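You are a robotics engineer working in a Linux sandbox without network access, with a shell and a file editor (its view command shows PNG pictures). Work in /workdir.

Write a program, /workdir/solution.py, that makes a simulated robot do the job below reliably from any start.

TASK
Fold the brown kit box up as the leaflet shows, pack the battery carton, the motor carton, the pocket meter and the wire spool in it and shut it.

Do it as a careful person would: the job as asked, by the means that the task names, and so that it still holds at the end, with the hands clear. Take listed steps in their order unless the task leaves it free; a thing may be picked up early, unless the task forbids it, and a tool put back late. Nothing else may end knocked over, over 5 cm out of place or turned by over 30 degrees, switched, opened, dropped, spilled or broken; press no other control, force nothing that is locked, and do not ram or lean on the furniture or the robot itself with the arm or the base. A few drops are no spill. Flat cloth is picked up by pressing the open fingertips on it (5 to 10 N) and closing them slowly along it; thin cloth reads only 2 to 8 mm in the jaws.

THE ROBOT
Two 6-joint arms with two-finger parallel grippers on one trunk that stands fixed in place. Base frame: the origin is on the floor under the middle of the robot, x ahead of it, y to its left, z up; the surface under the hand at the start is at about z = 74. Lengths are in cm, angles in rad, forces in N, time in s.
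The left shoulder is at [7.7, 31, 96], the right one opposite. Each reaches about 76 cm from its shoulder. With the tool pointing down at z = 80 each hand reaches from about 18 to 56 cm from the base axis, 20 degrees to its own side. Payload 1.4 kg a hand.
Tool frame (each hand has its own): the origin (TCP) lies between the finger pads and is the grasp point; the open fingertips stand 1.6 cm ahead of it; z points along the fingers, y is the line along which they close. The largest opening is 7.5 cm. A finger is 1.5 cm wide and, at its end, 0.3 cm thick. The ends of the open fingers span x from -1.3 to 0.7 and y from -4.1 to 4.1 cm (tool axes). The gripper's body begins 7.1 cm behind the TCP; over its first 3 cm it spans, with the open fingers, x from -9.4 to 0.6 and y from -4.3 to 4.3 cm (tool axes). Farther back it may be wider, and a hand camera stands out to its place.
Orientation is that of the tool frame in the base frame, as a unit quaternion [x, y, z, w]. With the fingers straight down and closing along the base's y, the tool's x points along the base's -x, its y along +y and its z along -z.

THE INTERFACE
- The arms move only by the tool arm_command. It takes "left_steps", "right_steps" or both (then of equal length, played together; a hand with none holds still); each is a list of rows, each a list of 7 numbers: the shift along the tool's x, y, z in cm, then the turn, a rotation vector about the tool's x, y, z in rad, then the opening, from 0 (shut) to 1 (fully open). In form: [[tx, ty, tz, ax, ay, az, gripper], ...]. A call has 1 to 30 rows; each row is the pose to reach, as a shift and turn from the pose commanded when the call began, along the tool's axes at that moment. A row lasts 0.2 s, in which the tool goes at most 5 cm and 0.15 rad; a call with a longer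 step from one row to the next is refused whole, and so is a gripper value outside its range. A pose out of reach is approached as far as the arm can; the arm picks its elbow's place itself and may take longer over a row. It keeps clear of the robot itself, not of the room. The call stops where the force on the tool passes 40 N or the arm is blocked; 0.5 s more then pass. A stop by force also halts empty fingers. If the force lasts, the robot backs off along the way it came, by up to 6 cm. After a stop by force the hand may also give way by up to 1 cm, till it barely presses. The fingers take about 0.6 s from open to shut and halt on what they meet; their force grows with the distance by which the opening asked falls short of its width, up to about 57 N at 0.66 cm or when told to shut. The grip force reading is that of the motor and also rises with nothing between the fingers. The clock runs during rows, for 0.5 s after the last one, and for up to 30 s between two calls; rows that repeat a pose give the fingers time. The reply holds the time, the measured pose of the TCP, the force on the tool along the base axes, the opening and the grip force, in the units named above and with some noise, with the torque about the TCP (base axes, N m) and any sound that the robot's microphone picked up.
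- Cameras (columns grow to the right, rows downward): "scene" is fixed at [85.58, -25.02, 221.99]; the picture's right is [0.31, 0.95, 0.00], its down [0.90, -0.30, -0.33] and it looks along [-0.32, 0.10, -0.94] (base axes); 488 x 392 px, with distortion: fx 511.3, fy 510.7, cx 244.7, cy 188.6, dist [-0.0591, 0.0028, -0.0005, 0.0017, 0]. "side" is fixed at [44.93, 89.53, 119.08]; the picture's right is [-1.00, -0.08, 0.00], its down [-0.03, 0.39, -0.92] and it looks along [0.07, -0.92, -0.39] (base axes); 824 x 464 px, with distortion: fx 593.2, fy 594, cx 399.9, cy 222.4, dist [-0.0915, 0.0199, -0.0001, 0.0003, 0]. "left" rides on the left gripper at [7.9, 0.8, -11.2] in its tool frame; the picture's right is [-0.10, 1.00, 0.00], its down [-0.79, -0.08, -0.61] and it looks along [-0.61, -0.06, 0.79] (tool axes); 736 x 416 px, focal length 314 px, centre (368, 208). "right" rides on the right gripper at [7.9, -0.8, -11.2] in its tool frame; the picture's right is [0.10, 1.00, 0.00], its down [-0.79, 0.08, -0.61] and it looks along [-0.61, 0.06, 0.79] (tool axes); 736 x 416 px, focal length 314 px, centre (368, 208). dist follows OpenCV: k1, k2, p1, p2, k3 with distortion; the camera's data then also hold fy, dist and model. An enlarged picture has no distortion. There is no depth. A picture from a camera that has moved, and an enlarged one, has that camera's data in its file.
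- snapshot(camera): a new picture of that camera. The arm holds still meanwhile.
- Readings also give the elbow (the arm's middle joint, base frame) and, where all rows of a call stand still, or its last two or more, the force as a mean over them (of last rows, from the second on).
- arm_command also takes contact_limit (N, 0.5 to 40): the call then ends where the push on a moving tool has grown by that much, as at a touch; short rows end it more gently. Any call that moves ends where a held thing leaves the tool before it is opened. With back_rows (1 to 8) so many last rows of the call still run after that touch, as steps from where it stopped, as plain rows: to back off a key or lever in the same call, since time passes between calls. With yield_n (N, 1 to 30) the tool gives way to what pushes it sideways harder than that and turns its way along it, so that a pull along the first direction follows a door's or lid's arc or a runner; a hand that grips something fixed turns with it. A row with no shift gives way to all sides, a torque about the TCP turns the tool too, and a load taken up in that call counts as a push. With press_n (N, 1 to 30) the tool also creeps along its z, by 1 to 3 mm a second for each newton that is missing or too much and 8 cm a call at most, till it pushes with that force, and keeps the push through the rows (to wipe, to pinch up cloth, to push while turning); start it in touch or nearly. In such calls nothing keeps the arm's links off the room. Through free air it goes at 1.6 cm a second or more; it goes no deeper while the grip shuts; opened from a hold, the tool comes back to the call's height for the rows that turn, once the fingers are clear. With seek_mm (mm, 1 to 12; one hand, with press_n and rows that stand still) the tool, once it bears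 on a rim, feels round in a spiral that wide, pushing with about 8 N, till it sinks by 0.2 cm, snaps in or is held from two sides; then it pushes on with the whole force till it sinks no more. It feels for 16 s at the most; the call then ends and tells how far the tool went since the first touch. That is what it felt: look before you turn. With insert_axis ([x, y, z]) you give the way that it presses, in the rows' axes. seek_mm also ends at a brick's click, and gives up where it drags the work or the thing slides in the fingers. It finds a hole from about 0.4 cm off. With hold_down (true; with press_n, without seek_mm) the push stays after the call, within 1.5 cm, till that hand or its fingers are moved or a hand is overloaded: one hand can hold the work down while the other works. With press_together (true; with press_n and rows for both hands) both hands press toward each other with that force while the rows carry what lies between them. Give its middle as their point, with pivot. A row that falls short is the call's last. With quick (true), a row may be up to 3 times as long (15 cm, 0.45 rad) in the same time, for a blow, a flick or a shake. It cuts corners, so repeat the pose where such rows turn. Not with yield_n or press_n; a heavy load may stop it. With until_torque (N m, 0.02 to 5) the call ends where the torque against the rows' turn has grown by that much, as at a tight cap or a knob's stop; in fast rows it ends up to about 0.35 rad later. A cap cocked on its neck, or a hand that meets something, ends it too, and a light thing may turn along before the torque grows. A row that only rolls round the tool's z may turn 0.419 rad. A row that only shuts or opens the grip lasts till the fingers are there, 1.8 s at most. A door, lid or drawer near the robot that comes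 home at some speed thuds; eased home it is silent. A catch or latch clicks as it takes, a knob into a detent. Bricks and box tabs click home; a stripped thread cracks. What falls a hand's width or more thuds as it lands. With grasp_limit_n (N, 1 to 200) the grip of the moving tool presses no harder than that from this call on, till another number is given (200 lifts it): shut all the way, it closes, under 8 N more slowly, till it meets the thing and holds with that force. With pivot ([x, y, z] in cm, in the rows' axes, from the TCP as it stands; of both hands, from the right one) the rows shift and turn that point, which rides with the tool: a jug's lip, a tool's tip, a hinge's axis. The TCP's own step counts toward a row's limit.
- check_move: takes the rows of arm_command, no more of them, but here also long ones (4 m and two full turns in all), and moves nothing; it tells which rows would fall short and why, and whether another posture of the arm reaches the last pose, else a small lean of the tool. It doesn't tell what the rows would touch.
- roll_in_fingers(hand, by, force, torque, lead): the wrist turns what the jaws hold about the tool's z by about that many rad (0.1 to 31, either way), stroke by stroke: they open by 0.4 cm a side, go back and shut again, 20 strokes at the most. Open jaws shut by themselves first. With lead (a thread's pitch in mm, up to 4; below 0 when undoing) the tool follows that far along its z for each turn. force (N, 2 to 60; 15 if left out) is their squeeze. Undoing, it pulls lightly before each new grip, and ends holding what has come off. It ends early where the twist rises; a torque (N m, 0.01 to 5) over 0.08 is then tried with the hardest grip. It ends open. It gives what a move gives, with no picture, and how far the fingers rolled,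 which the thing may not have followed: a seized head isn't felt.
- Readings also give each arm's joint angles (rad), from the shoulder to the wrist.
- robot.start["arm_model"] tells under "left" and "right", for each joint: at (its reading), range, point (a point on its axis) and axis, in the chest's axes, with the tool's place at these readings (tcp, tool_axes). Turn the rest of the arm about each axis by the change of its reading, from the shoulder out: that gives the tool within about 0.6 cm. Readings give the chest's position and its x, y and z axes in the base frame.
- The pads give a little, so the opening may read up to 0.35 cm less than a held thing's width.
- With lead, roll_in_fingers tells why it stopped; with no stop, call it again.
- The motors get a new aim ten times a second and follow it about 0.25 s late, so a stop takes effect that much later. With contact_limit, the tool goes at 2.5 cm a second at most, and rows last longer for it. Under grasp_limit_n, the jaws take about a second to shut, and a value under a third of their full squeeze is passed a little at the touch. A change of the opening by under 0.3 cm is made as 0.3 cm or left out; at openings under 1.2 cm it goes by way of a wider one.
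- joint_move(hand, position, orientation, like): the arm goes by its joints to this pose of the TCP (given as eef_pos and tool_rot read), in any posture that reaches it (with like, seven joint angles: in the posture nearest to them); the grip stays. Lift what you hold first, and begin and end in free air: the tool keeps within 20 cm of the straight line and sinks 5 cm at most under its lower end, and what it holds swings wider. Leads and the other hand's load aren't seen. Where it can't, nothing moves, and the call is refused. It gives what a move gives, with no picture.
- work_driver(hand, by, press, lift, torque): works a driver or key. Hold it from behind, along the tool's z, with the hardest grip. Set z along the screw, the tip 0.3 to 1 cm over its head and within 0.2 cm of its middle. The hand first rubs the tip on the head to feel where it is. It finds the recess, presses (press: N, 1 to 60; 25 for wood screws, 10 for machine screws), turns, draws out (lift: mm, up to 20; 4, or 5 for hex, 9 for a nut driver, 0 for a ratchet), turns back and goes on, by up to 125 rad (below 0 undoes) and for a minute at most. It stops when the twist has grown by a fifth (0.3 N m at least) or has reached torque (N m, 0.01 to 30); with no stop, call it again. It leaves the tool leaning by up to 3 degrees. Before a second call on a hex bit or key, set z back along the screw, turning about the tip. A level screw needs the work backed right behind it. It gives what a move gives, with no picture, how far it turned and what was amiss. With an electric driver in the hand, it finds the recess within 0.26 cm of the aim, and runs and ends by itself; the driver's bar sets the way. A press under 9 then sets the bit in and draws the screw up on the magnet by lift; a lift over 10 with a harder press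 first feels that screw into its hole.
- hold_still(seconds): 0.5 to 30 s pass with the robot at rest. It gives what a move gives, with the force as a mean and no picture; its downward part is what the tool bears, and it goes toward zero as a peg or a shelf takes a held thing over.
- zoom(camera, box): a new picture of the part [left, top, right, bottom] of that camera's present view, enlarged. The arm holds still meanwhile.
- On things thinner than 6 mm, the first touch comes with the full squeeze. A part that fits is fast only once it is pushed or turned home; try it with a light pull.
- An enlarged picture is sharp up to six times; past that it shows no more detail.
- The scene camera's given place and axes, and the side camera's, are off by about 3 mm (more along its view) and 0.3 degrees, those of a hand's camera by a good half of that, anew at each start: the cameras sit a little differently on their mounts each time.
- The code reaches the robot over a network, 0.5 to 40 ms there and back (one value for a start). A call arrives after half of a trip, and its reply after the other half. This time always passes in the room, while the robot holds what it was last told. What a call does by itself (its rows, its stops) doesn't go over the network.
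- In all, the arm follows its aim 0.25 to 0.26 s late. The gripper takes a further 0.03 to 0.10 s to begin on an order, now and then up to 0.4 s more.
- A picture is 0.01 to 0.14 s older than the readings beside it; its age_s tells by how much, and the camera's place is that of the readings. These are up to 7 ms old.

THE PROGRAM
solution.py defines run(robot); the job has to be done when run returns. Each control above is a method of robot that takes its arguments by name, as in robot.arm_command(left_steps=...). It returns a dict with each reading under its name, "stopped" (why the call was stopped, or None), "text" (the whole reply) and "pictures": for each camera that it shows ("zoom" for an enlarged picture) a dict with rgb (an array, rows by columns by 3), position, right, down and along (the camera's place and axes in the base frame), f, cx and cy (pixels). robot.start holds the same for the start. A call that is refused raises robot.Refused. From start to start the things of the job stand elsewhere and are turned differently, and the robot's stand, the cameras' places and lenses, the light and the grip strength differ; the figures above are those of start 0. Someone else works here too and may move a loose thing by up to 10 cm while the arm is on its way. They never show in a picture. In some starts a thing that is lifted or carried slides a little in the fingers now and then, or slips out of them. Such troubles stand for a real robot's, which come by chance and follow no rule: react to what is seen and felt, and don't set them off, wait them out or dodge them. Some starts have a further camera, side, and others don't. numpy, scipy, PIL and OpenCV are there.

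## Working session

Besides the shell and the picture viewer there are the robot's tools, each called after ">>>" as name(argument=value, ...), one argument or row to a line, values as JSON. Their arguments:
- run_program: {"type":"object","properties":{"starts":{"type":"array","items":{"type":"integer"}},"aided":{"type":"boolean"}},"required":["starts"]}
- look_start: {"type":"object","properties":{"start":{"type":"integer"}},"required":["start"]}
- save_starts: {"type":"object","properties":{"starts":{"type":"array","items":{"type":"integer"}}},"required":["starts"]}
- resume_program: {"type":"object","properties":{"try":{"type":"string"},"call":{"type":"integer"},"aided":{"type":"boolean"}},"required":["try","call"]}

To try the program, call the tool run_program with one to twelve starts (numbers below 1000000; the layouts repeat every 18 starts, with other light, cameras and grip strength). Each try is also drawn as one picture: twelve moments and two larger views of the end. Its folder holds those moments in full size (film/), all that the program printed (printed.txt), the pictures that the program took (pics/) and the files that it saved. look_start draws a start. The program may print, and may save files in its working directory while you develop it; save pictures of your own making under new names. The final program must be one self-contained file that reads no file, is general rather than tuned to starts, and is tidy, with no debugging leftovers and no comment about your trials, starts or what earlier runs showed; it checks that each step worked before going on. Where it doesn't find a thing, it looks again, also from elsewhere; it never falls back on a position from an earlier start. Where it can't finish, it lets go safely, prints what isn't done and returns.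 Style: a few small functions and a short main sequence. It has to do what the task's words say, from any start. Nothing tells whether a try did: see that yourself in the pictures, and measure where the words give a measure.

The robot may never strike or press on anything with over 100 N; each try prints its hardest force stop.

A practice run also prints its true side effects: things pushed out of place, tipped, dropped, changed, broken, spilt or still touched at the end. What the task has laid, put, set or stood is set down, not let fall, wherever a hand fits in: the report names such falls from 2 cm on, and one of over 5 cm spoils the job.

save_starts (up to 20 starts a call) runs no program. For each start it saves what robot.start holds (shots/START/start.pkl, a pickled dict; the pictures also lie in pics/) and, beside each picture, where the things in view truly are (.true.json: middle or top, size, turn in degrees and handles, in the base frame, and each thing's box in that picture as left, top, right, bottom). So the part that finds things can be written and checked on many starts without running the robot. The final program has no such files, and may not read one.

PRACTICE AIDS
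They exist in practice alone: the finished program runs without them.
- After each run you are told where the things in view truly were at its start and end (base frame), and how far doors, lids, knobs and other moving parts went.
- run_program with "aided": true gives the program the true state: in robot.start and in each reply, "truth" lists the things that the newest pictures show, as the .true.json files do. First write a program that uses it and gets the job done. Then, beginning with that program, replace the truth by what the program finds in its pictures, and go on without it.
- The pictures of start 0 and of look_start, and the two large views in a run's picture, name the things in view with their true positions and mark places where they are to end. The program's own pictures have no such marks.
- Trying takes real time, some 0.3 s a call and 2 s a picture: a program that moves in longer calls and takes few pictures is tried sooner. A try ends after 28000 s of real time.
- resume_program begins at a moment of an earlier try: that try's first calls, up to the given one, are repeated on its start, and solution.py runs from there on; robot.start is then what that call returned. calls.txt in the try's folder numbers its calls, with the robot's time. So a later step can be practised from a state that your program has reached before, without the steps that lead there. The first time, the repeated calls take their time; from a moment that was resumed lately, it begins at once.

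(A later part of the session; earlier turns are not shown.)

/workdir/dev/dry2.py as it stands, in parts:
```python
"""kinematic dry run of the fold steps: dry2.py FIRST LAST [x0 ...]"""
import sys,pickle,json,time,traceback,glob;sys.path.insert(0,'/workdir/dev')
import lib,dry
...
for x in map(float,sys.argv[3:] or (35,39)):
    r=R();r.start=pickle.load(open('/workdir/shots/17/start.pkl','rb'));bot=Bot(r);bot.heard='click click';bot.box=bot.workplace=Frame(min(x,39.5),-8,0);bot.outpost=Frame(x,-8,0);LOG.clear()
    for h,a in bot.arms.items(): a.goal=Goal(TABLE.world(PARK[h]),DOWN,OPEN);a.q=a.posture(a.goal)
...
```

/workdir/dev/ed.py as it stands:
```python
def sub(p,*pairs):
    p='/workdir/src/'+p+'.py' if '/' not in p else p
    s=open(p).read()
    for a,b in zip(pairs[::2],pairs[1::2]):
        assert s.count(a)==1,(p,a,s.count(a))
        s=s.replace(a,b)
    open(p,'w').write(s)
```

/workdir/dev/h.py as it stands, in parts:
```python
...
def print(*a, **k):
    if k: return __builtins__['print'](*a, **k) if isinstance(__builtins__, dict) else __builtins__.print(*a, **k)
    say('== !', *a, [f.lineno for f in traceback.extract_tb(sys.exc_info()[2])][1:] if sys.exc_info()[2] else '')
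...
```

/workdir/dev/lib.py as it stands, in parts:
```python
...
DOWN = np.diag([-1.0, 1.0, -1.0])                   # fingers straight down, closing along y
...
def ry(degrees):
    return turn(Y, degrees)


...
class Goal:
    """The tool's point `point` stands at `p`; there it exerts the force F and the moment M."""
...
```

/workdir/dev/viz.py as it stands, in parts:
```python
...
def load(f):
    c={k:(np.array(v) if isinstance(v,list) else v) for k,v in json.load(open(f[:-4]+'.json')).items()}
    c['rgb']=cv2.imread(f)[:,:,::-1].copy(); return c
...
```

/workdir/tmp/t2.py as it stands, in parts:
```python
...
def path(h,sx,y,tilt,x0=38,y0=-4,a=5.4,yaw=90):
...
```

>>> run_program(
  starts=[112,113,114,115,116,117,118,120],
  aided=true,
)

```text
start 112: the program ran to its end; ended at 1242 s after 602 calls; force stops 0; side effects: none; picture: runs/109_start112/film.png
truly, at the start (base frame, cm): brown kit box middle [37.3, -13.9, 74.1], turned 167.0 degrees; battery carton middle [29.7, 24.0, 74.8], turned 165.0 degrees; brown kit box inside top [37.2, -14.0, 74.3], turned 167.0 degrees; motor carton middle [46.8, 11.7, 75.1], turned -11.0 degrees; pocket meter middle [37.5, 15.8, 75.0], turned -69.0 degrees; wire spool middle [28.1, 12.9, 75.0], turned -84.0 degrees; brown kit box right side middle [26.5, -11.4, 74.1], turned to 0.0 degrees (shut 90.0, open 0.0); brown kit box right front ear middle [29.2, 0.1, 74.1], turned to -0.0 degrees (shut 90.0, open 0.0); brown kit box front wall middle [39.9, -2.6, 74.1], turned to -0.0 degrees (shut 90.0, open 0.0); brown kit box wall top middle [40.5, 0.1, 74.1], turned to -0.0 degrees (shut 90.0, open 0.0); brown kit box inner wall middle [41.1, 2.7, 74.1], turned to 0.0 degrees (shut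 90.0, open 0.0); brown kit box right back ear middle [23.9, -22.6, 74.1], turned to 0.0 degrees (shut 90.0, open 0.0); brown kit box back wall middle [34.6, -25.1, 74.1], turned to -0.0 degrees (shut 90.0, open 0.0); brown kit box left side middle [48.0, -16.4, 74.1], turned to 0.0 degrees (shut 90.0, open 0.0); brown kit box left front ear middle [50.7, -4.9, 74.1], turned to -0.0 degrees (shut 90.0, open 0.0); brown kit box left back ear middle [45.4, -27.6, 74.1], turned to 0.0 degrees (shut 90.0, open 0.0)
truly, at the end (base frame, cm): brown kit box middle [41.0, 0.7, 74.1], turned 169.0 degrees; battery carton middle [43.7, -3.3, 75.1], turned 169.0 degrees; brown kit box inside top [41.0, 0.5, 74.3], turned 169.0 degrees; motor carton middle [37.1, -1.9, 75.4], turned -11.0 degrees; pocket meter middle [45.3, 3.2, 75.3], turned -11.0 degrees; wire spool middle [38.5, 4.7, 75.3], turned -58.0 degrees
truly, parts that move: brown kit box right side turns from 90 (shut) to 0 (open) degrees: 0 at the start, 0 to 144.5 on the way, 89.6 at the end; brown kit box right front ear turns from 90 (shut) to 0 (open) degrees: -0 at the start, -23.3 to 151 on the way, 89.6 at the end; brown kit box front wall turns from 90 (shut) to 0 (open) degrees: -0 at the start, -0 to 90.7 on the way, 89.4 at the end; brown kit box wall top turns from 90 (shut) to 0 (open) degrees: -0 at the start, -0.1 to 97.7 on the way, 86.9 at the end; brown kit box inner wall turns from 90 (shut) to 0 (open) degrees: 0 at the start, -0.2 to 110 on the way, 92.3 at the end; brown kit box right back ear turns from 90 (shut) to 0 (open) degrees: 0 at the start, -23.3 to 162.6 on the way, 89.8 at the end; brown kit box back wall turns from 90 (shut) to 0 (open) degrees: -0 at the start, -1 to 90.6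 on the way, 87.8 at the end; brown kit box left side turns from 90 (shut) to 0 (open) degrees: 0 at the start, 0 to 119.4 on the way, 89.9 at the end

start 113: the program ran to its end; ended at 1091 s after 547 calls; force stops 0; side effects: none; picture: runs/109_start113/film.png
truly, at the start (base frame, cm): brown kit box middle [49.1, -12.3, 74.1], turned -178.0 degrees; battery carton middle [40.0, 18.1, 74.8], turned -115.0 degrees; brown kit box inside top [49.1, -12.4, 74.3], turned -178.0 degrees; motor carton middle [49.0, 18.0, 75.1], turned -66.0 degrees; pocket meter middle [46.0, 30.8, 75.0], turned -150.0 degrees; wire spool middle [56.6, 22.4, 75.0], turned 13.0 degrees; brown kit box right front ear middle [37.6, -0.9, 74.1], turned to -0.0 degrees (shut 90.0, open 0.0); brown kit box right side middle [38.1, -12.7, 74.1], turned to 0.0 degrees (shut 90.0, open 0.0); brown kit box inner wall middle [48.5, 4.7, 74.1], turned to 0.0 degrees (shut 90.0, open 0.0); brown kit box wall top middle [48.6, 2.1, 74.1], turned to -0.0 degrees (shut 90.0, open 0.0); brown kit box front wall middle [48.7, -0.7, 74.1], turned to -0.0 degrees (shut 90.0, open 0.0); brown kit box right back ear middle [38.5, -24.2, 74.1], turned to 0.0 degrees (shut 90.0, open 0.0); brown kit box back wall middle [49.6, -23.8, 74.1], turned to -0.0 degrees (shut 90.0, open 0.0); brown kit box left front ear middle [59.7, -0.1, 74.1], turned to -0.0 degrees (shut 90.0, open 0.0); brown kit box right lid wing middle [39.9, -35.6, 74.1], turned to 0.0 degrees (shut 90.0, open 0.0); brown kit box left side middle [60.2, -11.8, 74.1], turned to 0.0 degrees (shut 90.0, open 0.0)
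truly, at the end (base frame, cm): brown kit box middle [40.9, 1.6, 74.1], turned 169.0 degrees; battery carton middle [43.7, -2.2, 75.1], turned 169.0 degrees; brown kit box inside top [40.8, 1.5, 74.3], turned 169.0 degrees; motor carton middle [37.0, -0.6, 75.4], turned -11.0 degrees; pocket meter middle [45.1, 4.4, 75.3], turned 169.0 degrees; wire spool middle [38.4, 5.7, 75.3], turned 78.0 degrees
truly, parts that move: brown kit box right front ear turns from 90 (shut) to 0 (open) degrees: -0 at the start, -74.9 to 147 on the way, 89.6 at the end; brown kit box right side turns from 90 (shut) to 0 (open) degrees: 0 at the start, 0 to 159.8 on the way, 90.2 at the end; brown kit box inner wall turns from 90 (shut) to 0 (open) degrees: 0 at the start, -0.1 to 108.8 on the way, 91.6 at the end; brown kit box wall top turns from 90 (shut) to 0 (open) degrees: -0 at the start, -0.2 to 97.9 on the way, 87.6 at the end; brown kit box front wall turns from 90 (shut) to 0 (open) degrees: -0 at the start, -0 to 90.5 on the way, 89.4 at the end; brown kit box right back ear turns from 90 (shut) to 0 (open) degrees: 0 at the start, -74.8 to 161.9 on the way, 89.5 at the end; brown kit box back wall turns from 90 (shut) to 0 (open) degrees: -0 at the start, -1.4 to 90.5 on the way, 87.8 at the end; brown kit box left front ear turns from 90 (shut) to 0 (open) degrees: -0 at the start, -0 to 148.8 on the way, 89.6 at the end

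start 114: the program ran to its end; ended at 1110 s after 549 calls; force stops 0; side effects: none; picture: runs/109_start114/film.png
truly, at the start (base frame, cm): brown kit box middle [38.2, -15.1, 74.1], turned 154.0 degrees; battery carton middle [63.7, 11.1, 74.8], turned -6.0 degrees; brown kit box inside top [38.1, -15.2, 74.3], turned 154.0 degrees; motor carton middle [48.0, 24.5, 75.1], turned 20.0 degrees; pocket meter middle [51.9, 10.3, 75.0], turned -159.0 degrees; wire spool middle [39.2, 15.9, 75.0], turned -79.0 degrees; brown kit box right side middle [28.2, -10.2, 74.1], turned to 0.0 degrees (shut 90.0, open 0.0); brown kit box right front ear middle [33.4, 0.3, 74.1], turned to -0.0 degrees (shut 90.0, open 0.0); brown kit box front wall middle [43.2, -4.7, 74.1], turned to -0.0 degrees (shut 90.0, open 0.0); brown kit box wall top middle [44.4, -2.2, 74.1], turned to -0.0 degrees (shut 90.0, open 0.0); brown kit box right back ear middle [23.2, -20.6, 74.1], turned to 0.0 degrees (shut 90.0, open 0.0); brown kit box inner wall middle [45.6, 0.2, 74.1], turned to -0.0 degrees (shut 90.0, open 0.0); brown kit box back wall middle [33.1, -25.5, 74.1], turned to -0.0 degrees (shut 90.0, open 0.0); brown kit box left side middle [48.1, -19.9, 74.1], turned to -0.0 degrees (shut 90.0, open 0.0); brown kit box left front ear middle [53.2, -9.4, 74.1], turned to -0.0 degrees (shut 90.0, open 0.0); brown kit box left back ear middle [43.0, -30.3, 74.1], turned to 0.0 degrees (shut 90.0, open 0.0)
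truly, at the end (base frame, cm): brown kit box middle [41.0, 0.6, 74.1], turned 169.0 degrees; battery carton middle [44.0, -3.2, 75.1], turned -10.0 degrees; brown kit box inside top [41.0, 0.4, 74.3], turned 169.0 degrees; motor carton middle [37.2, -2.0, 75.4], turned -11.0 degrees; pocket meter middle [45.3, 3.2, 75.3], turned 169.0 degrees; wire spool middle [38.6, 4.6, 75.3], turned -52.0 degrees
truly, parts that move: brown kit box right side turns from 90 (shut) to 0 (open) degrees: 0 at the start, 0 to 159.5 on the way, 90 at the end; brown kit box right front ear turns from 90 (shut) to 0 (open) degrees: -0 at the start, -73.8 to 149 on the way, 89.6 at the end; brown kit box front wall turns from 90 (shut) to 0 (open) degrees: -0 at the start, -0 to 90.6 on the way, 89.4 at the end; brown kit box wall top turns from 90 (shut) to 0 (open) degrees: -0 at the start, -0.4 to 97.5 on the way, 86.8 at the end; brown kit box right back ear turns from 90 (shut) to 0 (open) degrees: 0 at the start, -73.8 to 159 on the way, 89.5 at the end; brown kit box inner wall turns from 90 (shut) to 0 (open) degrees: -0 at the start, -0.3 to 108.7 on the way, 92.4 at the end; brown kit box back wall turns from 90 (shut) to 0 (open) degrees: -0 at the start, -0.9 to 90.5 on the way, 88.6 at the end; brown kit box left side turns from 90 (shut) to 0 (open) degrees: -0 at the start, -0 to 120.8 on the way, 89.6 at the end

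start 115: the program ran to its end; ended at 771 s after 380 calls; force stops 0; side effects: none; picture: runs/109_start115/film.png
truly, at the start (base frame, cm): brown kit box middle [43.0, -15.8, 74.1], turned 175.0 degrees; battery carton middle [51.0, 15.2, 74.8], turned 61.0 degrees; brown kit box inside top [43.0, -15.9, 74.3], turned 175.0 degrees; motor carton middle [39.0, 18.0, 75.1], turned 171.0 degrees; pocket meter middle [32.2, 26.7, 75.0], turned -153.0 degrees; wire spool middle [53.5, 24.5, 75.0], turned -118.0 degrees; brown kit box right front ear middle [33.1, -3.0, 74.1], turned to -0.0 degrees (shut 90.0, open 0.0); brown kit box right side middle [32.0, -14.7, 74.1], turned to 0.0 degrees (shut 90.0, open 0.0); brown kit box front wall middle [44.1, -4.3, 74.1], turned to -0.0 degrees (shut 90.0, open 0.0); brown kit box wall top middle [44.3, -1.5, 74.1], turned to -0.0 degrees (shut 90.0, open 0.0); brown kit box inner wall middle [44.6, 1.2, 74.1], turned to 0.0 degrees (shut 90.0, open 0.0); brown kit box right back ear middle [30.9, -26.2, 74.1], turned to 0.0 degrees (shut 90.0, open 0.0); brown kit box back wall middle [41.9, -27.3, 74.1], turned to -0.0 degrees (shut 90.0, open 0.0); brown kit box left front ear middle [55.1, -5.1, 74.1], turned to -0.0 degrees (shut 90.0, open 0.0); brown kit box left side middle [54.0, -16.8, 74.1], turned to 0.0 degrees (shut 90.0, open 0.0); brown kit box right lid wing middle [30.8, -37.7, 74.1], turned to 0.0 degrees (shut 90.0, open 0.0)
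truly, at the end (base frame, cm): brown kit box middle [40.4, -9.0, 74.1], turned 178.0 degrees; battery carton middle [33.6, 29.1, 74.8], turned 0.0 degrees; brown kit box inside top [40.4, -9.2, 74.3], turned 178.0 degrees; motor carton middle [41.1, 29.3, 75.1], turned 180.0 degrees; pocket meter middle [48.3, 29.4, 75.0], turned 179.0 degrees; wire spool middle [54.5, 28.9, 75.0], turned -98.0 degrees; brown kit box lid flap middle [39.1, -42.2, 74.2], turned to 0.0 degrees (shut 90.0, open 0.0); brown kit box right lid wing middle [29.5, -31.6, 74.2], turned to 0.1 degrees (shut 90.0, open 0.0); brown kit box lid middle [39.5, -31.6, 74.2], turned to -0.1 degrees (shut 90.0, open 0.0); brown kit box left lid wing middle [49.6, -32.3, 74.2], turned to 0.2 degrees (shut 90.0, open 0.0); brown kit box right back ear middle [34.0, -17.6, 76.7], turned to 89.5 degrees (shut 90.0, open 0.0); brown kit box back wall middle [40.0, -20.6, 74.2], turned to 0.1 degrees (shut 90.0, open 0.0)
truly, parts that move: brown kit box right front ear turns from 90 (shut) to 0 (open) degrees: -0 at the start, -29.9 to 1.3 on the way, -13.3 at the end; brown kit box right side turns from 90 (shut) to 0 (open) degrees: 0 at the start, 0 to 147.3 on the way, 86.6 at the end; brown kit box front wall turns from 90 (shut) to 0 (open) degrees: -0 at the start, -0 to 0.8 on the way, 0.1 at the end; brown kit box wall top turns from 90 (shut) to 0 (open) degrees: -0 at the start, -0.2 to -0 on the way, -0.1 at the end; brown kit box inner wall turns from 90 (shut) to 0 (open) degrees: 0 at the start, -0.1 to 0 on the way, -0.1 at the end; brown kit box right back ear turns from 90 (shut) to 0 (open) degrees: 0 at the start, -29.8 to 160.7 on the way, 89.5 at the end; brown kit box back wall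 turns from 90 (shut) to 0 (open) degrees: -0 at the start, -1 to 0.4 on the way, 0.1 at the end; brown kit box left front ear turns from 90 (shut) to 0 (open) degrees: -0 at the start, -0 to 153.2 on the way, 91.6 at the end

start 116: the program ran to its end; ended at 1314 s after 613 calls; force stops 0; side effects: none; picture: runs/109_start116/film.png
truly, at the start (base frame, cm): brown kit box middle [41.1, -23.4, 74.1], turned 171.0 degrees; battery carton middle [42.4, 7.3, 74.8], turned 116.0 degrees; brown kit box inside top [41.1, -23.6, 74.3], turned 171.0 degrees; motor carton middle [35.6, 24.0, 75.1], turned 104.0 degrees; pocket meter middle [44.7, 24.7, 75.0], turned -3.0 degrees; wire spool middle [63.6, 11.4, 75.0], turned -143.0 degrees; brown kit box right front ear middle [32.2, -10.0, 74.1], turned to -0.0 degrees (shut 90.0, open 0.0); brown kit box right side middle [30.2, -21.6, 74.1], turned to 0.0 degrees (shut 90.0, open 0.0); brown kit box front wall middle [43.1, -12.0, 74.1], turned to -0.0 degrees (shut 90.0, open 0.0); brown kit box wall top middle [43.5, -9.3, 74.1], turned to -0.0 degrees (shut 90.0, open 0.0); brown kit box inner wall middle [44.0, -6.6, 74.1], turned to 0.0 degrees (shut 90.0, open 0.0); brown kit box left front ear middle [54.0, -13.7, 74.1], turned to -0.0 degrees (shut 90.0, open 0.0); brown kit box left side middle [52.1, -25.2, 74.1], turned to 0.0 degrees (shut 90.0, open 0.0); brown kit box right back ear middle [28.4, -33.0, 74.1], turned to 0.0 degrees (shut 90.0, open 0.0); brown kit box back wall middle [39.2, -34.8, 74.1], turned to -0.0 degrees (shut 90.0, open 0.0); brown kit box left back ear middle [50.1, -36.6, 74.1], turned to 0.0 degrees (shut 90.0, open 0.0)
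truly, at the end (base frame, cm): brown kit box middle [40.8, 1.2, 74.1], turned 169.0 degrees; battery carton middle [43.7, -2.7, 75.1], turned 168.0 degrees; brown kit box inside top [40.8, 1.0, 74.3], turned 169.0 degrees; motor carton middle [37.1, -1.5, 75.4], turned 169.0 degrees; pocket meter middle [45.0, 3.8, 75.3], turned 168.0 degrees; wire spool middle [38.1, 5.0, 75.3], turned -75.0 degrees
truly, parts that move: brown kit box right front ear turns from 90 (shut) to 0 (open) degrees: -0 at the start, -73.8 to 151 on the way, 89.6 at the end; brown kit box right side turns from 90 (shut) to 0 (open) degrees: 0 at the start, 0 to 159.5 on the way, 90 at the end; brown kit box front wall turns from 90 (shut) to 0 (open) degrees: -0 at the start, -0 to 90.5 on the way, 89.4 at the end; brown kit box wall top turns from 90 (shut) to 0 (open) degrees: -0 at the start, -0.1 to 97.6 on the way, 89.1 at the end; brown kit box inner wall turns from 90 (shut) to 0 (open) degrees: 0 at the start, -0.2 to 109.8 on the way, 90.1 at the end; brown kit box left front ear turns from 90 (shut) to 0 (open) degrees: -0 at the start, -0 to 152.3 on the way, 89.6 at the end; brown kit box left side turns from 90 (shut) to 0 (open) degrees: 0 at the start, 0 to 120.9 on the way, 89.5 at the end; brown kit box right back ear turns from 90 (shut) to 0 (open) degrees: 0 at the start, -73.8 to 161.2 on the way, 89.5 at the end

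start 117: the program ran to its end; ended at 780 s after 387 calls; force stops 0; side effects: none; picture: runs/109_start117/film.png
truly, at the start (base frame, cm): brown kit box middle [50.0, -6.9, 74.1], turned -176.0 degrees; battery carton middle [59.3, 39.2, 74.8], turned 123.0 degrees; brown kit box inside top [50.0, -7.0, 74.3], turned -176.0 degrees; motor carton middle [35.0, 23.3, 75.1], turned -31.0 degrees; pocket meter middle [57.6, 18.9, 75.0], turned 28.0 degrees; wire spool middle [45.3, 21.3, 75.0], turned 89.0 degrees; brown kit box right side middle [39.0, -7.6, 74.1], turned to 0.0 degrees (shut 90.0, open 0.0); brown kit box right front ear middle [38.2, 4.1, 74.1], turned to -0.0 degrees (shut 90.0, open 0.0); brown kit box right back ear middle [39.8, -19.1, 74.1], turned to 0.0 degrees (shut 90.0, open 0.0); brown kit box front wall middle [49.2, 4.7, 74.1], turned to -0.0 degrees (shut 90.0, open 0.0); brown kit box wall top middle [49.1, 7.4, 74.1], turned to -0.0 degrees (shut 90.0, open 0.0); brown kit box inner wall middle [48.9, 10.1, 74.1], turned to 0.0 degrees (shut 90.0, open 0.0); brown kit box back wall middle [50.8, -18.4, 74.1], turned to -0.0 degrees (shut 90.0, open 0.0); brown kit box right lid wing middle [41.5, -30.4, 74.1], turned to 0.0 degrees (shut 90.0, open 0.0); brown kit box left side middle [61.1, -6.1, 74.1], turned to 0.0 degrees (shut 90.0, open 0.0); brown kit box left front ear middle [60.3, 5.6, 74.1], turned to -0.0 degrees (shut 90.0, open 0.0)
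truly, at the end (base frame, cm): brown kit box middle [41.0, -8.2, 74.1], turned 178.0 degrees; battery carton middle [34.5, 29.8, 74.8], turned 0.0 degrees; brown kit box inside top [40.9, -8.4, 74.3], turned 178.0 degrees; motor carton middle [48.5, 29.9, 75.1], turned 1.0 degrees; pocket meter middle [55.0, 30.3, 75.0], turned 1.0 degrees; wire spool middle [41.6, 29.9, 75.0], turned 116.0 degrees; brown kit box lid flap middle [40.0, -41.4, 74.1], turned to 0.0 degrees (shut 90.0, open 0.0); brown kit box right lid wing middle [30.2, -30.9, 74.2], turned to 0.1 degrees (shut 90.0, open 0.0); brown kit box lid middle [40.3, -30.8, 74.2], turned to -0.1 degrees (shut 90.0, open 0.0); brown kit box left lid wing middle [50.4, -31.5, 74.2], turned to 0.0 degrees (shut 90.0, open 0.0); brown kit box right back ear middle [34.6, -16.9, 76.7], turned to 90.0 degrees (shut 90.0, open 0.0); brown kit box back wall middle [40.6, -19.8, 74.2], turned to 0.1 degrees (shut 90.0, open 0.0)
truly, parts that move: brown kit box right side turns from 90 (shut) to 0 (open) degrees: 0 at the start, 0 to 146.5 on the way, 86 at the end; brown kit box right front ear turns from 90 (shut) to 0 (open) degrees: -0 at the start, -27.9 to 1.9 on the way, -12.4 at the end; brown kit box right back ear turns from 90 (shut) to 0 (open) degrees: 0 at the start, -27.9 to 162.2 on the way, 90 at the end; brown kit box front wall turns from 90 (shut) to 0 (open) degrees: -0 at the start, -0.1 to 0.9 on the way, 0.1 at the end; brown kit box wall top turns from 90 (shut) to 0 (open) degrees: -0 at the start, -0.3 to -0 on the way, -0.2 at the end; brown kit box inner wall turns from 90 (shut) to 0 (open) degrees: 0 at the start, 0 to 0.4 on the way, 0.3 at the end; brown kit box back wall turns from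 90 (shut) to 0 (open) degrees: -0 at the start, -1.3 to 0.2 on the way, 0.1 at the end; brown kit box right lid wing turns from 90 (shut) to 0 (open) degrees: 0 at the start, 0 to 0.1 on the way, 0.1 at the end

start 118: the program ran to its end; ended at 1265 s after 612 calls; force stops 0; side effects: none; picture: runs/109_start118/film.png
truly, at the start (base frame, cm): brown kit box middle [40.9, -27.3, 74.1], turned -150.0 degrees; battery carton middle [57.0, 2.2, 74.8], turned -44.0 degrees; brown kit box inside top [41.0, -27.4, 74.3], turned -150.0 degrees; motor carton middle [30.0, 5.4, 75.1], turned 64.0 degrees; pocket meter middle [39.5, 2.7, 75.0], turned -92.0 degrees; wire spool middle [48.7, 20.9, 75.0], turned 106.0 degrees; brown kit box front wall middle [35.2, -17.2, 74.1], turned to -0.0 degrees (shut 90.0, open 0.0); brown kit box right front ear middle [25.5, -22.6, 74.1], turned to -0.0 degrees (shut 90.0, open 0.0); brown kit box wall top middle [33.8, -14.8, 74.1], turned to -0.0 degrees (shut 90.0, open 0.0); brown kit box inner wall middle [32.5, -12.5, 74.1], turned to 0.0 degrees (shut 90.0, open 0.0); brown kit box right side middle [31.4, -32.8, 74.1], turned to 0.0 degrees (shut 90.0, open 0.0); brown kit box left front ear middle [44.7, -11.6, 74.1], turned to -0.0 degrees (shut 90.0, open 0.0); brown kit box left side middle [50.5, -21.7, 74.1], turned to 0.0 degrees (shut 90.0, open 0.0); brown kit box back wall middle [46.7, -37.3, 74.1], turned to -0.0 degrees (shut 90.0, open 0.0); brown kit box right back ear middle [37.1, -42.7, 74.1], turned to 0.0 degrees (shut 90.0, open 0.0); brown kit box left back ear middle [56.3, -31.7, 74.1], turned to 0.0 degrees (shut 90.0, open 0.0)
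truly, at the end (base frame, cm): brown kit box middle [41.3, 0.8, 74.1], turned 169.0 degrees; battery carton middle [44.1, -2.7, 75.1], turned -12.0 degrees; brown kit box inside top [41.3, 0.6, 74.3], turned 169.0 degrees; motor carton middle [37.5, -1.4, 75.4], turned -12.0 degrees; pocket meter middle [45.9, 3.5, 75.3], turned -12.0 degrees; wire spool middle [38.9, 4.9, 75.3], turned 135.0 degrees
truly, parts that move: brown kit box front wall turns from 90 (shut) to 0 (open) degrees: -0 at the start, -0 to 90.5 on the way, 89.4 at the end; brown kit box right front ear turns from 90 (shut) to 0 (open) degrees: -0 at the start, -69.3 to 146.4 on the way, 89.6 at the end; brown kit box wall top turns from 90 (shut) to 0 (open) degrees: -0 at the start, -0.1 to 97.9 on the way, 88.1 at the end; brown kit box inner wall turns from 90 (shut) to 0 (open) degrees: 0 at the start, 0 to 110.2 on the way, 91 at the end; brown kit box right side turns from 90 (shut) to 0 (open) degrees: 0 at the start, 0 to 158.1 on the way, 90 at the end; brown kit box left front ear turns from 90 (shut) to 0 (open) degrees: -0 at the start, -0 to 151.7 on the way, 89.6 at the end; brown kit box left side turns from 90 (shut) to 0 (open) degrees: 0 at the start, 0 to 119.6 on the way, 89.5 at the end; brown kit box back wall turns from 90 (shut) to 0 (open) degrees: -0 at the start, -0.4 to 90.5 on the way, 88.7 at the end

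start 120: the program ran to its end; ended at 1119 s after 567 calls; force stops 6, the hardest at 40 N; side effects: none; picture: runs/109_start120/film.png
truly, at the start (base frame, cm): brown kit box middle [32.1, -8.0, 74.1], turned -158.0 degrees; battery carton middle [24.7, 34.5, 74.8], turned 53.0 degrees; brown kit box inside top [32.2, -8.1, 74.3], turned -158.0 degrees; motor carton middle [39.7, 16.9, 75.1], turned -88.0 degrees; pocket meter middle [52.0, 24.2, 75.0], turned 88.0 degrees; wire spool middle [23.9, 21.9, 75.0], turned 40.0 degrees; brown kit box front wall middle [27.7, 2.8, 74.1], turned to -0.0 degrees (shut 90.0, open 0.0); brown kit box wall top middle [26.7, 5.3, 74.1], turned to -0.0 degrees (shut 90.0, open 0.0); brown kit box right front ear middle [17.4, -1.3, 74.1], turned to -0.0 degrees (shut 90.0, open 0.0); brown kit box inner wall middle [25.7, 7.8, 74.1], turned to 0.0 degrees (shut 90.0, open 0.0); brown kit box right side middle [21.8, -12.1, 74.1], turned to 0.0 degrees (shut 90.0, open 0.0); brown kit box left front ear middle [37.9, 7.1, 74.1], turned to -0.0 degrees (shut 90.0, open 0.0); brown kit box left side middle [42.3, -3.8, 74.1], turned to 0.0 degrees (shut 90.0, open 0.0); brown kit box back wall middle [36.5, -18.7, 74.1], turned to -0.0 degrees (shut 90.0, open 0.0); brown kit box right back ear middle [26.2, -22.8, 74.1], turned to 0.0 degrees (shut 90.0, open 0.0); brown kit box left back ear middle [46.7, -14.4, 74.1], turned to 0.0 degrees (shut 90.0, open 0.0)
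truly, at the end (base frame, cm): brown kit box middle [41.6, 0.2, 74.1], turned 169.0 degrees; battery carton middle [44.4, -3.6, 75.1], turned -11.0 degrees; brown kit box inside top [41.5, 0.1, 74.3], turned 169.0 degrees; motor carton middle [37.9, -2.2, 75.4], turned -11.0 degrees; pocket meter middle [45.3, 2.6, 75.3], turned 168.0 degrees; wire spool middle [38.7, 4.3, 75.3], turned 108.0 degrees; brown kit box right front ear middle [37.7, 10.0, 76.6], turned to 89.6 degrees (shut 90.0, open 0.0)
truly, parts that move: brown kit box front wall turns from 90 (shut) to 0 (open) degrees: -0 at the start, -0 to 90.6 on the way, 89.4 at the end; brown kit box wall top turns from 90 (shut) to 0 (open) degrees: -0 at the start, -0.1 to 98.5 on the way, 89.4 at the end; brown kit box right front ear turns from 90 (shut) to 0 (open) degrees: -0 at the start, -74.5 to 149.3 on the way, 89.6 at the end; brown kit box inner wall turns from 90 (shut) to 0 (open) degrees: 0 at the start, -0.1 to 109.2 on the way, 89.7 at the end; brown kit box right side turns from 90 (shut) to 0 (open) degrees: 0 at the start, 0 to 159.7 on the way, 89.8 at the end; brown kit box left front ear turns from 90 (shut) to 0 (open) degrees: -0 at the start, -0 to 152.8 on the way, 89.6 at the end; brown kit box left side turns from 90 (shut) to 0 (open) degrees: 0 at the start, 0 to 121 on the way, 89.6 at the end; brown kit box back wall turns from 90 (shut) to 0 (open) degrees: -0 at the start, -0.6 to 90.5 on the way, 88.1 at the end
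```

```bash
cd /workdir; ./V 109 "== [!FED]|!!.*force" 130 10 | grep -v "^== DONE"; for s in 115 ; do ./S 109_start$s fold_ears 1 200 150 | grep -B14 -m1 "== !"; done
```

```text
--- 109_start112
== ! fold_ear: the left hand cannot reach [43.9 -0.  79. ] [1163, 270, 263]
== ! fold_ear: a pose was out of reach [1161, 366, 274, 1602, 303, 312]
== ! fold_ear: the left hand cannot reach [44.2 -0.2 79. ] [1163, 270, 263]
== END BW=88 FW=89 IW=92 LBE=90 LFE=90 LLWg=89 LS=90 L=94 LF=85 RBE=90 RFE=90 RLWg=88 RS=90 WT=87
--- 109_start113
== END BW=88 FW=89 IW=92 LBE=90 LFE=90 LLWg=89 LS=90 L=94 LF=85 RBE=90 RFE=90 RLWg=88 RS=90 WT=88
--- 109_start114
== ! clear_table: the wire spool is not in the jaws [984, 888, 919, 938, 936, 287]
== END BW=89 FW=89 IW=92 LBE=91 LFE=90 LLWg=89 LS=90 L=94 LF=86 RBE=90 RFE=90 RLWg=88 RS=90 WT=87
--- 109_start115
== ! fold_ear: the left hand cannot reach [45.  -0.4 77. ] [1161, 366, 270, 263]
== ! fold_ear: the left hand cannot reach [45.5 -0.2 77. ] [1161, 366, 270, 263]
== ! fold_ear: the left hand cannot reach [46.1 -0.1 77. ] [1161, 366, 270, 263]
== ! fold_ear: the left hand cannot reach [45.2  1.  79. ] [1161, 366, 270, 263]
== FAIL fold_ears GivenUp()  [('attempt', 1525), ('fold_ears', 1169), ('attempt', 1531)]
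== END BW=0 FW=0 IW=0 LBE=90 LFE=92 LLWg=0 LS=71 L=0 LF=0 RBE=90 RFE=-13 RLWg=0 RS=87 WT=-0
--- 109_start116
== ! fold_ear: the left hand cannot reach [45.3  0.2 81. ] [1163, 270, 263]
== ! fold_ear: the left hand cannot reach [45.7  0.3 81. ] [1163, 270, 263]
== ! fold_ear: the left hand cannot reach [46.1  0.3 79. ] [1163, 270, 263]
== END BW=88 FW=89 IW=90 LBE=90 LFE=90 LLWg=89 LS=90 L=94 LF=86 RBE=90 RFE=90 RLWg=88 RS=90 WT=89
--- 109_start117
== ! fold_ear: the left hand cannot reach [44.9 -0.1 77. ] [1161, 366, 270, 263]
== ! fold_ear: the left hand cannot reach [44.   0.8 79. ] [1161, 366, 270, 263]
== ! fold_ear: the left hand cannot reach [44.4  0.9 79. ] [1161, 366, 270, 263]
== ! fold_ear: the left hand cannot reach [45.9  0.1 77. ] [1161, 366, 270, 263]
== FAIL fold_ears GivenUp()  [('attempt', 1525), ('fold_ears', 1169), ('attempt', 1531)]
== END BW=0 FW=0 IW=0 LBE=90 LFE=88 LLWg=0 LS=68 L=0 LF=0 RBE=90 RFE=-12 RLWg=0 RS=86 WT=-0
--- 109_start118
== ! fold_ear: the left hand cannot reach [45.8 -0.2 79. ] [1163, 270, 263]
== ! fold_ear: the left hand cannot reach [46.2  0.4 79. ] [1163, 270, 263]
== ! fold_ear: the left hand cannot reach [46.7  1.  77. ] [1161, 366, 270, 263]
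== END BW=89 FW=89 IW=91 LBE=91 LFE=90 LLWg=90 LS=90 L=94 LF=86 RBE=90 RFE=90 RLWg=88 RS=90 WT=88
--- 109_start120
#299 !!  row 4 (left hand): the force on the tool passed its limit at 40 N (the readings are from after the stop)
#302 !!  row 3 (left hand): the force on the tool passed its limit at 40 N (the readings are from after the stop)
#305 !!  row 3 (left hand): the force on the tool passed its limit at 40 N (the readings are from after the stop)
== ! fold_ear: stopped in row 3 (left hand): the force on the tool passed its limit at 40 N (the readings are from after the stop)
#310 !!  row 4 (left hand): the force on the tool passed its limit at 40 N (the readings are from after the stop)
#313 !!  row 5 (left hand): the force on the tool passed its limit at 40 N (the readings are from after the stop)
#316 !!  row 5 (left hand): the force on the tool passed its limit at 40 N (the readings are from after the stop)
== END BW=88 FW=89 IW=90 LBE=89 LFE=90 LLWg=88 LS=90 L=94 LF=86 RBE=90 RFE=90 RLWg=88 RS=90 WT=89
#298 fold_ear:1163  B-0.2,-0.2,0 |r g4.49 -5.5,-8.9,7.0 e0,-0.1,0 F-1,0,-2
#302 fold_ear:1151  |r g4.49 9.3,-4.6,6.7 e0,-0.1,0.2 F-2,-1,0
#303 fold_ear:1151  |r g4.49 9.3,-4.6,1.0 e0,-0.1,0.1 F0,0,1
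#304 fold_ear:1152 LS=87 B0.4,0.3,0 |r g0.20 9.0,-4.6,0.9 e0.3,-0.1,0.6 F2,-1,14
#305 fold_ear:1153  B0.4,0.3,0 |l g00 12.8,11.4,6.6 e0.1,0,0.1 F-3,2,0
#306 fold_ear:1153  B0.4,0.3,0 |l g00 13.0,11.3,2.8 e0.3,-0.1,0.4 F-10,5,2
#307 fold_ear:1154 LFE=150 B0.4,0.3,0 |l g00 6.6,5.8,3.0 e1.1,-0.4,0.6 F-8,6,1
#308 fold_ear:1155 wait  B0.4,0.3,0
#309 fold_ear:1156 LFE=86 B0.4,0.3,0 |l g00 5.4,11.7,6.6 e0,0.3,-0.3 F-2,0,-2
#310 fold_ear:1157  B0.4,0.3,0.1 |r g0.20 9.0,-4.4,1.0 e0.3,0.1,0.7 F-3,0,4
#311 fold_ear:1158 LS=71 B0.4,0.3,0 |r g4.52 9.3,-4.5,6.2 e0.1,0,-0.1 F-2,-1,-2
#312 fold_ear:1159  B0.4,0.3,0 |r g4.52 48.6,-13.5,8.9 e0,0,-0.1 F-2,-1,-2
#313 fold_ear:1159  B0.4,0.3,0 |r g4.52 25.3,-52.0,19.8 e0.3,0,-0.2 F1,-1,0
#314 fold_ear:1161  B0.4,0.3,0 |l g4.39 3.3,10.6,7.2 e0.2,0,0.2 F8,-5,-1
== ! fold_ear: the left hand cannot reach [45.  -0.4 77. ] [1161, 366, 270, 263]
```

```bash
cd /workdir && grep -E "^#(29[5-9]|30[0-9]|31[0-9]) " runs/109_start120/log.txt | cut -c1-130; grep -m1 -n "== fold_ears" runs/109_start120/log.txt; sed -n 1150,1163p solution.py | cut -c1-110
```

```text
#295 fold_ears.fold_ear:1159  B0.1,0.2,0.0 y1 t0 |r g4.46 48.9,-13.5,8.7 e-0.1,0.2,-0.3 F0,-0,-1
#296 fold_ears.fold_ear:1159  B0.1,0.2,0.0 y1 t0 |r g4.46 25.0,-52.0,19.9 e0.0,0.0,-0.1 F3,-1,1
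#297 fold_ears.fold_ear:1161  B0.1,0.2,0.0 y1 t0 |l g4.37 4.0,10.0,7.1 e0.1,0.0,0.1 F-1,1,1
#298 fold_ears.fold_ear:1161  B0.1,0.2,0.0 y1 t0 |l g4.37 6.0,8.4,3.1 e0.5,-0.4,0.1 F-6,5,1
#299 !! ['stopped in row 4 (left hand): the force on the tool passed its limit at 40 N (the readings are from after the stop); the
#302 !! ['stopped in row 3 (left hand): the force on the tool passed its limit at 40 N (the readings are from after the stop); the
#305 !! ['stopped in row 3 (left hand): the force on the tool passed its limit at 40 N (the readings are from after the stop); the
#307 fold_ears.fold_ear:1162 LFE=84 LS=72 B1.4,-0.1,0.0 y7 t0 |l g0.19 4.6,9.2,2.6 e-0.2,0.0,-0.2 F9,-5,-0 |r g4.46 -14.3,-42.7,21
#307 fold_ears.fold_ear:1162  B1.4,-0.1,0.0 y7 t0 |l g0.19 4.6,9.2,2.6 e-0.2,0.0,-0.2 F9,-5,-0 |r g4.46 -14.3,-42.7,21.8 e0.0,0.0,
#307 fold_ears.fold_ear:1162  B1.4,-0.1,0.0 y7 t0 |l g0.19 4.6,9.2,2.6 e-0.2,0.0,-0.2 F9,-5,-0
#308 fold_ears.let_go:396  B1.4,-0.1,0.0 y7 t0 |l g0.19 4.4,9.3,0.7 e-0.2,0.1,0.3 F-5,4,1
#309 fold_ears.let_go:396 LS=68 B1.4,-0.1,0.0 y7 t0 |l g1.67 4.6,9.2,0.7 e0.0,0.0,0.2 F4,-3,1
#310 !! ['stopped in row 4 (left hand): the force on the tool passed its limit at 40 N (the readings are from after the stop); the
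#313 !! ['stopped in row 5 (left hand): the force on the tool passed its limit at 40 N (the readings are from after the stop); the
#316 !! ['stopped in row 5 (left hand): the force on the tool passed its limit at 40 N (the readings are from after the stop); the
#318 fold_ears.let_go:396  B1.5,-0.2,0.1 y7 t0 |l g1.67 5.2,8.9,3.2 e-0.1,0.1,-0.4 F4,-2,-0 |r g4.46 -14.3,-42.7,21.8 e0.0,0.0,0.0
#318 fold_ears.let_go:396  B1.5,-0.2,0.1 y7 t0 |l g1.67 5.2,8.9,3.2 e-0.1,0.1,-0.4 F4,-2,-0 |r g4.46 -14.3,-42.7,21.8 e0.0,0.0,0.0
#318 fold_ears.let_go:396  B1.5,-0.2,0.1 y7 t0 |l g1.67 5.2,8.9,3.2 e-0.1,0.1,-0.4 F4,-2,-0
#319 fold_ears.let_go:399  B1.5,-0.2,0.1 y7 t0 |l g1.67 43.5,0.7,9.2 e0.0,0.0,0.2 F10,-7,1
197:== fold_ears call 241 t=444
    keep_at(bot, bot.workplace)
    bot.hop(holder, hold.by(sx * 0.6, 0, 0.6), 6.5)
    bot.take(holder, [hold.but(gap=0), hold.but(gap=0, F=-10 * Z)], 'a side wall', hold=2, speed=3)
    bot.hop(hand, sweep(-30, 2, 0), 6.5)
    bot.move(hand, [sweep(angle) for angle in np.linspace(-27, top, 19)], speed=6)
    bot.wait(3)
    bot.move(hand, [sweep(angle, 1, 0) for angle in np.linspace(top - 20, 72, 4)] + [sweep(68, 1.2, 0).by(0, 0
    bot.move(holder, hold.but(gap=0), hold=1)
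    bot.move(holder, [hold.by(0, 0, 0.3), hold.by(sx * 0.5, 0, 6)])
    bot.park(holder)
    folded = Goal((sx * 5.5, sy * 8.8, 3), DOWN, 4.5)
    bot.hop(hand, folded, 7)
    bot.take(hand, folded.but(gap=0), 'the folded ear')
    bot.move(hand, [folded, folded.above(7)])
```

```bash
cd /workdir && python3 - <<'E'
import sys;sys.path.insert(0,'dev')
from ed import sub
sub('e_fold',"folded = Goal((sx * 5.5, sy * 8.8, 3), DOWN, 4.5)","folded = Goal((sx * 5.5, sy * 8.8, 3), ry(-12 - sx * 12) @ DOWN, 4.5)")
E
sed -i 's/bot.box=bot.workplace=Frame(min(x,39.5),-8,0)/bot.box=bot.workplace=Frame(x if os.environ.get("RAW") else min(x,39.5),float(os.environ.get("Y",-8)),float(os.environ.get("YAW",0)))/; s/^import sys,pickle/import os,sys,pickle/' dev/dry2.py
./B final; for y in -9.5 -6.5; do for w in -6 6; do echo y $y yaw $w; RAW=1 Y=$y YAW=$w python3 dev/dry2.py crease_near_side fold_front 34 37 41; done; done
```

```text
y -9.5 yaw -6
34.0 crease_near_side plate0.6:1127; fold_ear lim0.13 r J3:1153 plate-1.7:1153; roll_front_over arm1.0:1244 
37.0 fold_ear plate0.8:1153; roll_front_over arm1.0:1244 
41.0 fold_ears the left hand cannot reach [50.6 -6.  80.3] [('fold_ears', 1169), ('<lambda>', 27), ('fold_ear', 1158), ('move', 270)]
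41.0 fold_ear lim0.02 l J3:1151 ; roll_front_over arm1.0:1244 
y -9.5 yaw 6
34.0 crease_near_side plate1.7:1127; fold_ear plate-1.7:1153; get_under_front plate2.3:1200; roll_front_over arm1.0:1244 ; lock_front plate1.9:1253
37.0 fold_ear plate0.8:1153; roll_front_over arm1.0:1244 
41.0 roll_front_over arm1.0:1244 
y -6.5 yaw -6
34.0 crease_near_side plate0.6:1127; fold_ear lim0.14 r J3:1153 plate-1.7:1153; roll_front_over arm1.0:1244 
37.0 fold_ear plate0.8:1153; roll_front_over arm1.0:1244 
41.0 roll_front_over arm1.0:1244 
y -6.5 yaw 6
34.0 crease_near_side plate1.7:1127; fold_ear plate-1.7:1153; get_under_front plate2.3:1200; roll_front_over arm1.0:1244 ; lock_front plate1.9:1253
37.0 fold_ear plate0.8:1153; roll_front_over arm1.0:1244 
41.0 roll_front_over arm1.0:1244 
```

```bash
cd /workdir && python3 - <<'E'
import pickle,glob
o={}
for f in sorted(glob.glob('runs/10[4579]_*/stages.pkl')):
    s=pickle.load(open(f,'rb'));n=int(f.split('start')[1].split('/')[0])
    if 'clear_table' in s:
        st=s['clear_table']['state'];o.setdefault(n%18,[]).append(st['outpost'][2]['x'])
print(sorted(o.items()))
E
for s in 103 106; do grep -B3 -A3 -m2 "force on" runs/107_start$s/log.txt | cut -c1-140; done; grep -A8 "force on" runs/107_start111/log.txt | head -0
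```

```text
[(0, [42]), (1, [37]), (2, [42]), (3, [42, 42]), (4, [38, 38]), (5, [42, 42, 42]), (6, [42, 42]), (7, [42, 42]), (8, [42, 39]), (9, [42, 42]), (10, [42, 42]), (11, [35]), (12, [40, 40]), (13, [42]), (14, [42]), (15, [38]), (16, [37]), (17, [41])]
#174 fold_far_.raise_side:1073  |r g7.20 7.4,-4.2,7.1 e-0.1,-0.2,0.1 F-1,-1,1
#175 fold_far_.raise_side:1073  |r g7.20 7.5,-4.0,1.9 e0.0,0.0,0.1 F-3,0,2
#176 <genexpr>.pinch_side:1057  |r g7.20 7.3,-3.9,1.2 e-0.2,0.1,0.1 F-5,-1,1
#177 !! ['stopped in row 3 (right hand): the force on the tool passed its limit at 40 N (the readings are from after the stop); the commande
#180 <genexpr>.pinch_side:1058  |l g7.37 -5.5,74.4,20.0 e0.0,0.0,0.0 F-1,-1,-0 |r g6.88 7.3,-3.7,0.2 e-0.3,0.3,-0.1 F-0,1,17
#180 <genexpr>.pinch_side:1058  |r g6.88 7.3,-3.7,0.2 e-0.3,0.3,-0.1 F-0,1,17
#181 <genexpr>.pinch_side:1059  B0.3,0.1,0.0 y-0 t0 |r g4.69 8.9,-3.7,0.2 e0.2,0.3,-0.1 F1,1,15
--
#201 fold_far_.raise_side:1084 LS=49 B0.5,0.1,0.0 y1 t0 |r g5.36 8.9,-3.5,0.3 e0.1,0.5,0.0 F-4,0,9
#202 fold_far_.raise_side:1079 LS=54 B0.5,0.1,0.0 y1 t0 |r g2.83 8.3,-3.2,0.1 e-0.5,0.8,-0.2 F-2,0,21
#203 fold_far_.raise_side:1086 LS=49 B0.4,0.1,0.0 y1 t0 |r g3.78 8.9,-3.5,0.3 e0.0,0.5,0.0 F-3,1,10
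#204 !! ['stopped in row 4 (right hand): the force on the tool passed its limit at 40 N (the readings are from after the stop); the commande
#207 fold_far_.raise_side:1087 LS=90 B0.5,0.1,0.0 y1 t0 |l g7.37 -5.5,74.4,20.0 e0.0,0.0,0.0 F0,0,1 |r g0.21 8.9,-3.4,0.2 e0.0,0.6,-0.1 F1,0
#207 fold_far_.raise_side:1087  B0.5,0.1,0.0 y1 t0 |r g0.21 8.9,-3.4,0.2 e0.0,0.6,-0.1 F1,0,16
#208 fold_far_.raise_side:1088 LS=120 B0.4,0.0,0.1 y1 t0 |r g0.27 8.6,-3.6,0.0 e-0.3,0.4,-0.2 F4,1,12
#178 fold_far_.raise_side:1073  |r g7.20 7.6,-4.0,7.1 e0.1,0.0,0.1 F1,1,0
#179 fold_far_.raise_side:1073  |r g7.20 7.6,-4.0,2.1 e0.1,0.0,0.3 F-0,-0,2
#180 <genexpr>.pinch_side:1057  |r g7.20 7.5,-4.0,1.2 e0.0,0.0,0.2 F-7,-1,2
#181 !! ['stopped in row 3 (right hand): the force on the tool passed its limit at 40 N (the readings are from after the stop); the commande
#184 <genexpr>.pinch_side:1058  |l g4.36 0.7,67.4,19.9 e0.1,-0.1,-0.1 F2,-1,-0 |r g6.88 7.4,-4.1,0.1 e-0.2,-0.1,-0.2 F-3,1,16
#184 <genexpr>.pinch_side:1058  |r g6.88 7.4,-4.1,0.1 e-0.2,-0.1,-0.2 F-3,1,16
#185 <genexpr>.pinch_side:1059  B0.3,0.0,0.0 y-0 t0 |r g4.68 9.0,-4.0,0.1 e0.2,0.0,-0.2 F0,0,15
```

```bash
cd /workdir && ./B
```

```text
(no output)
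```

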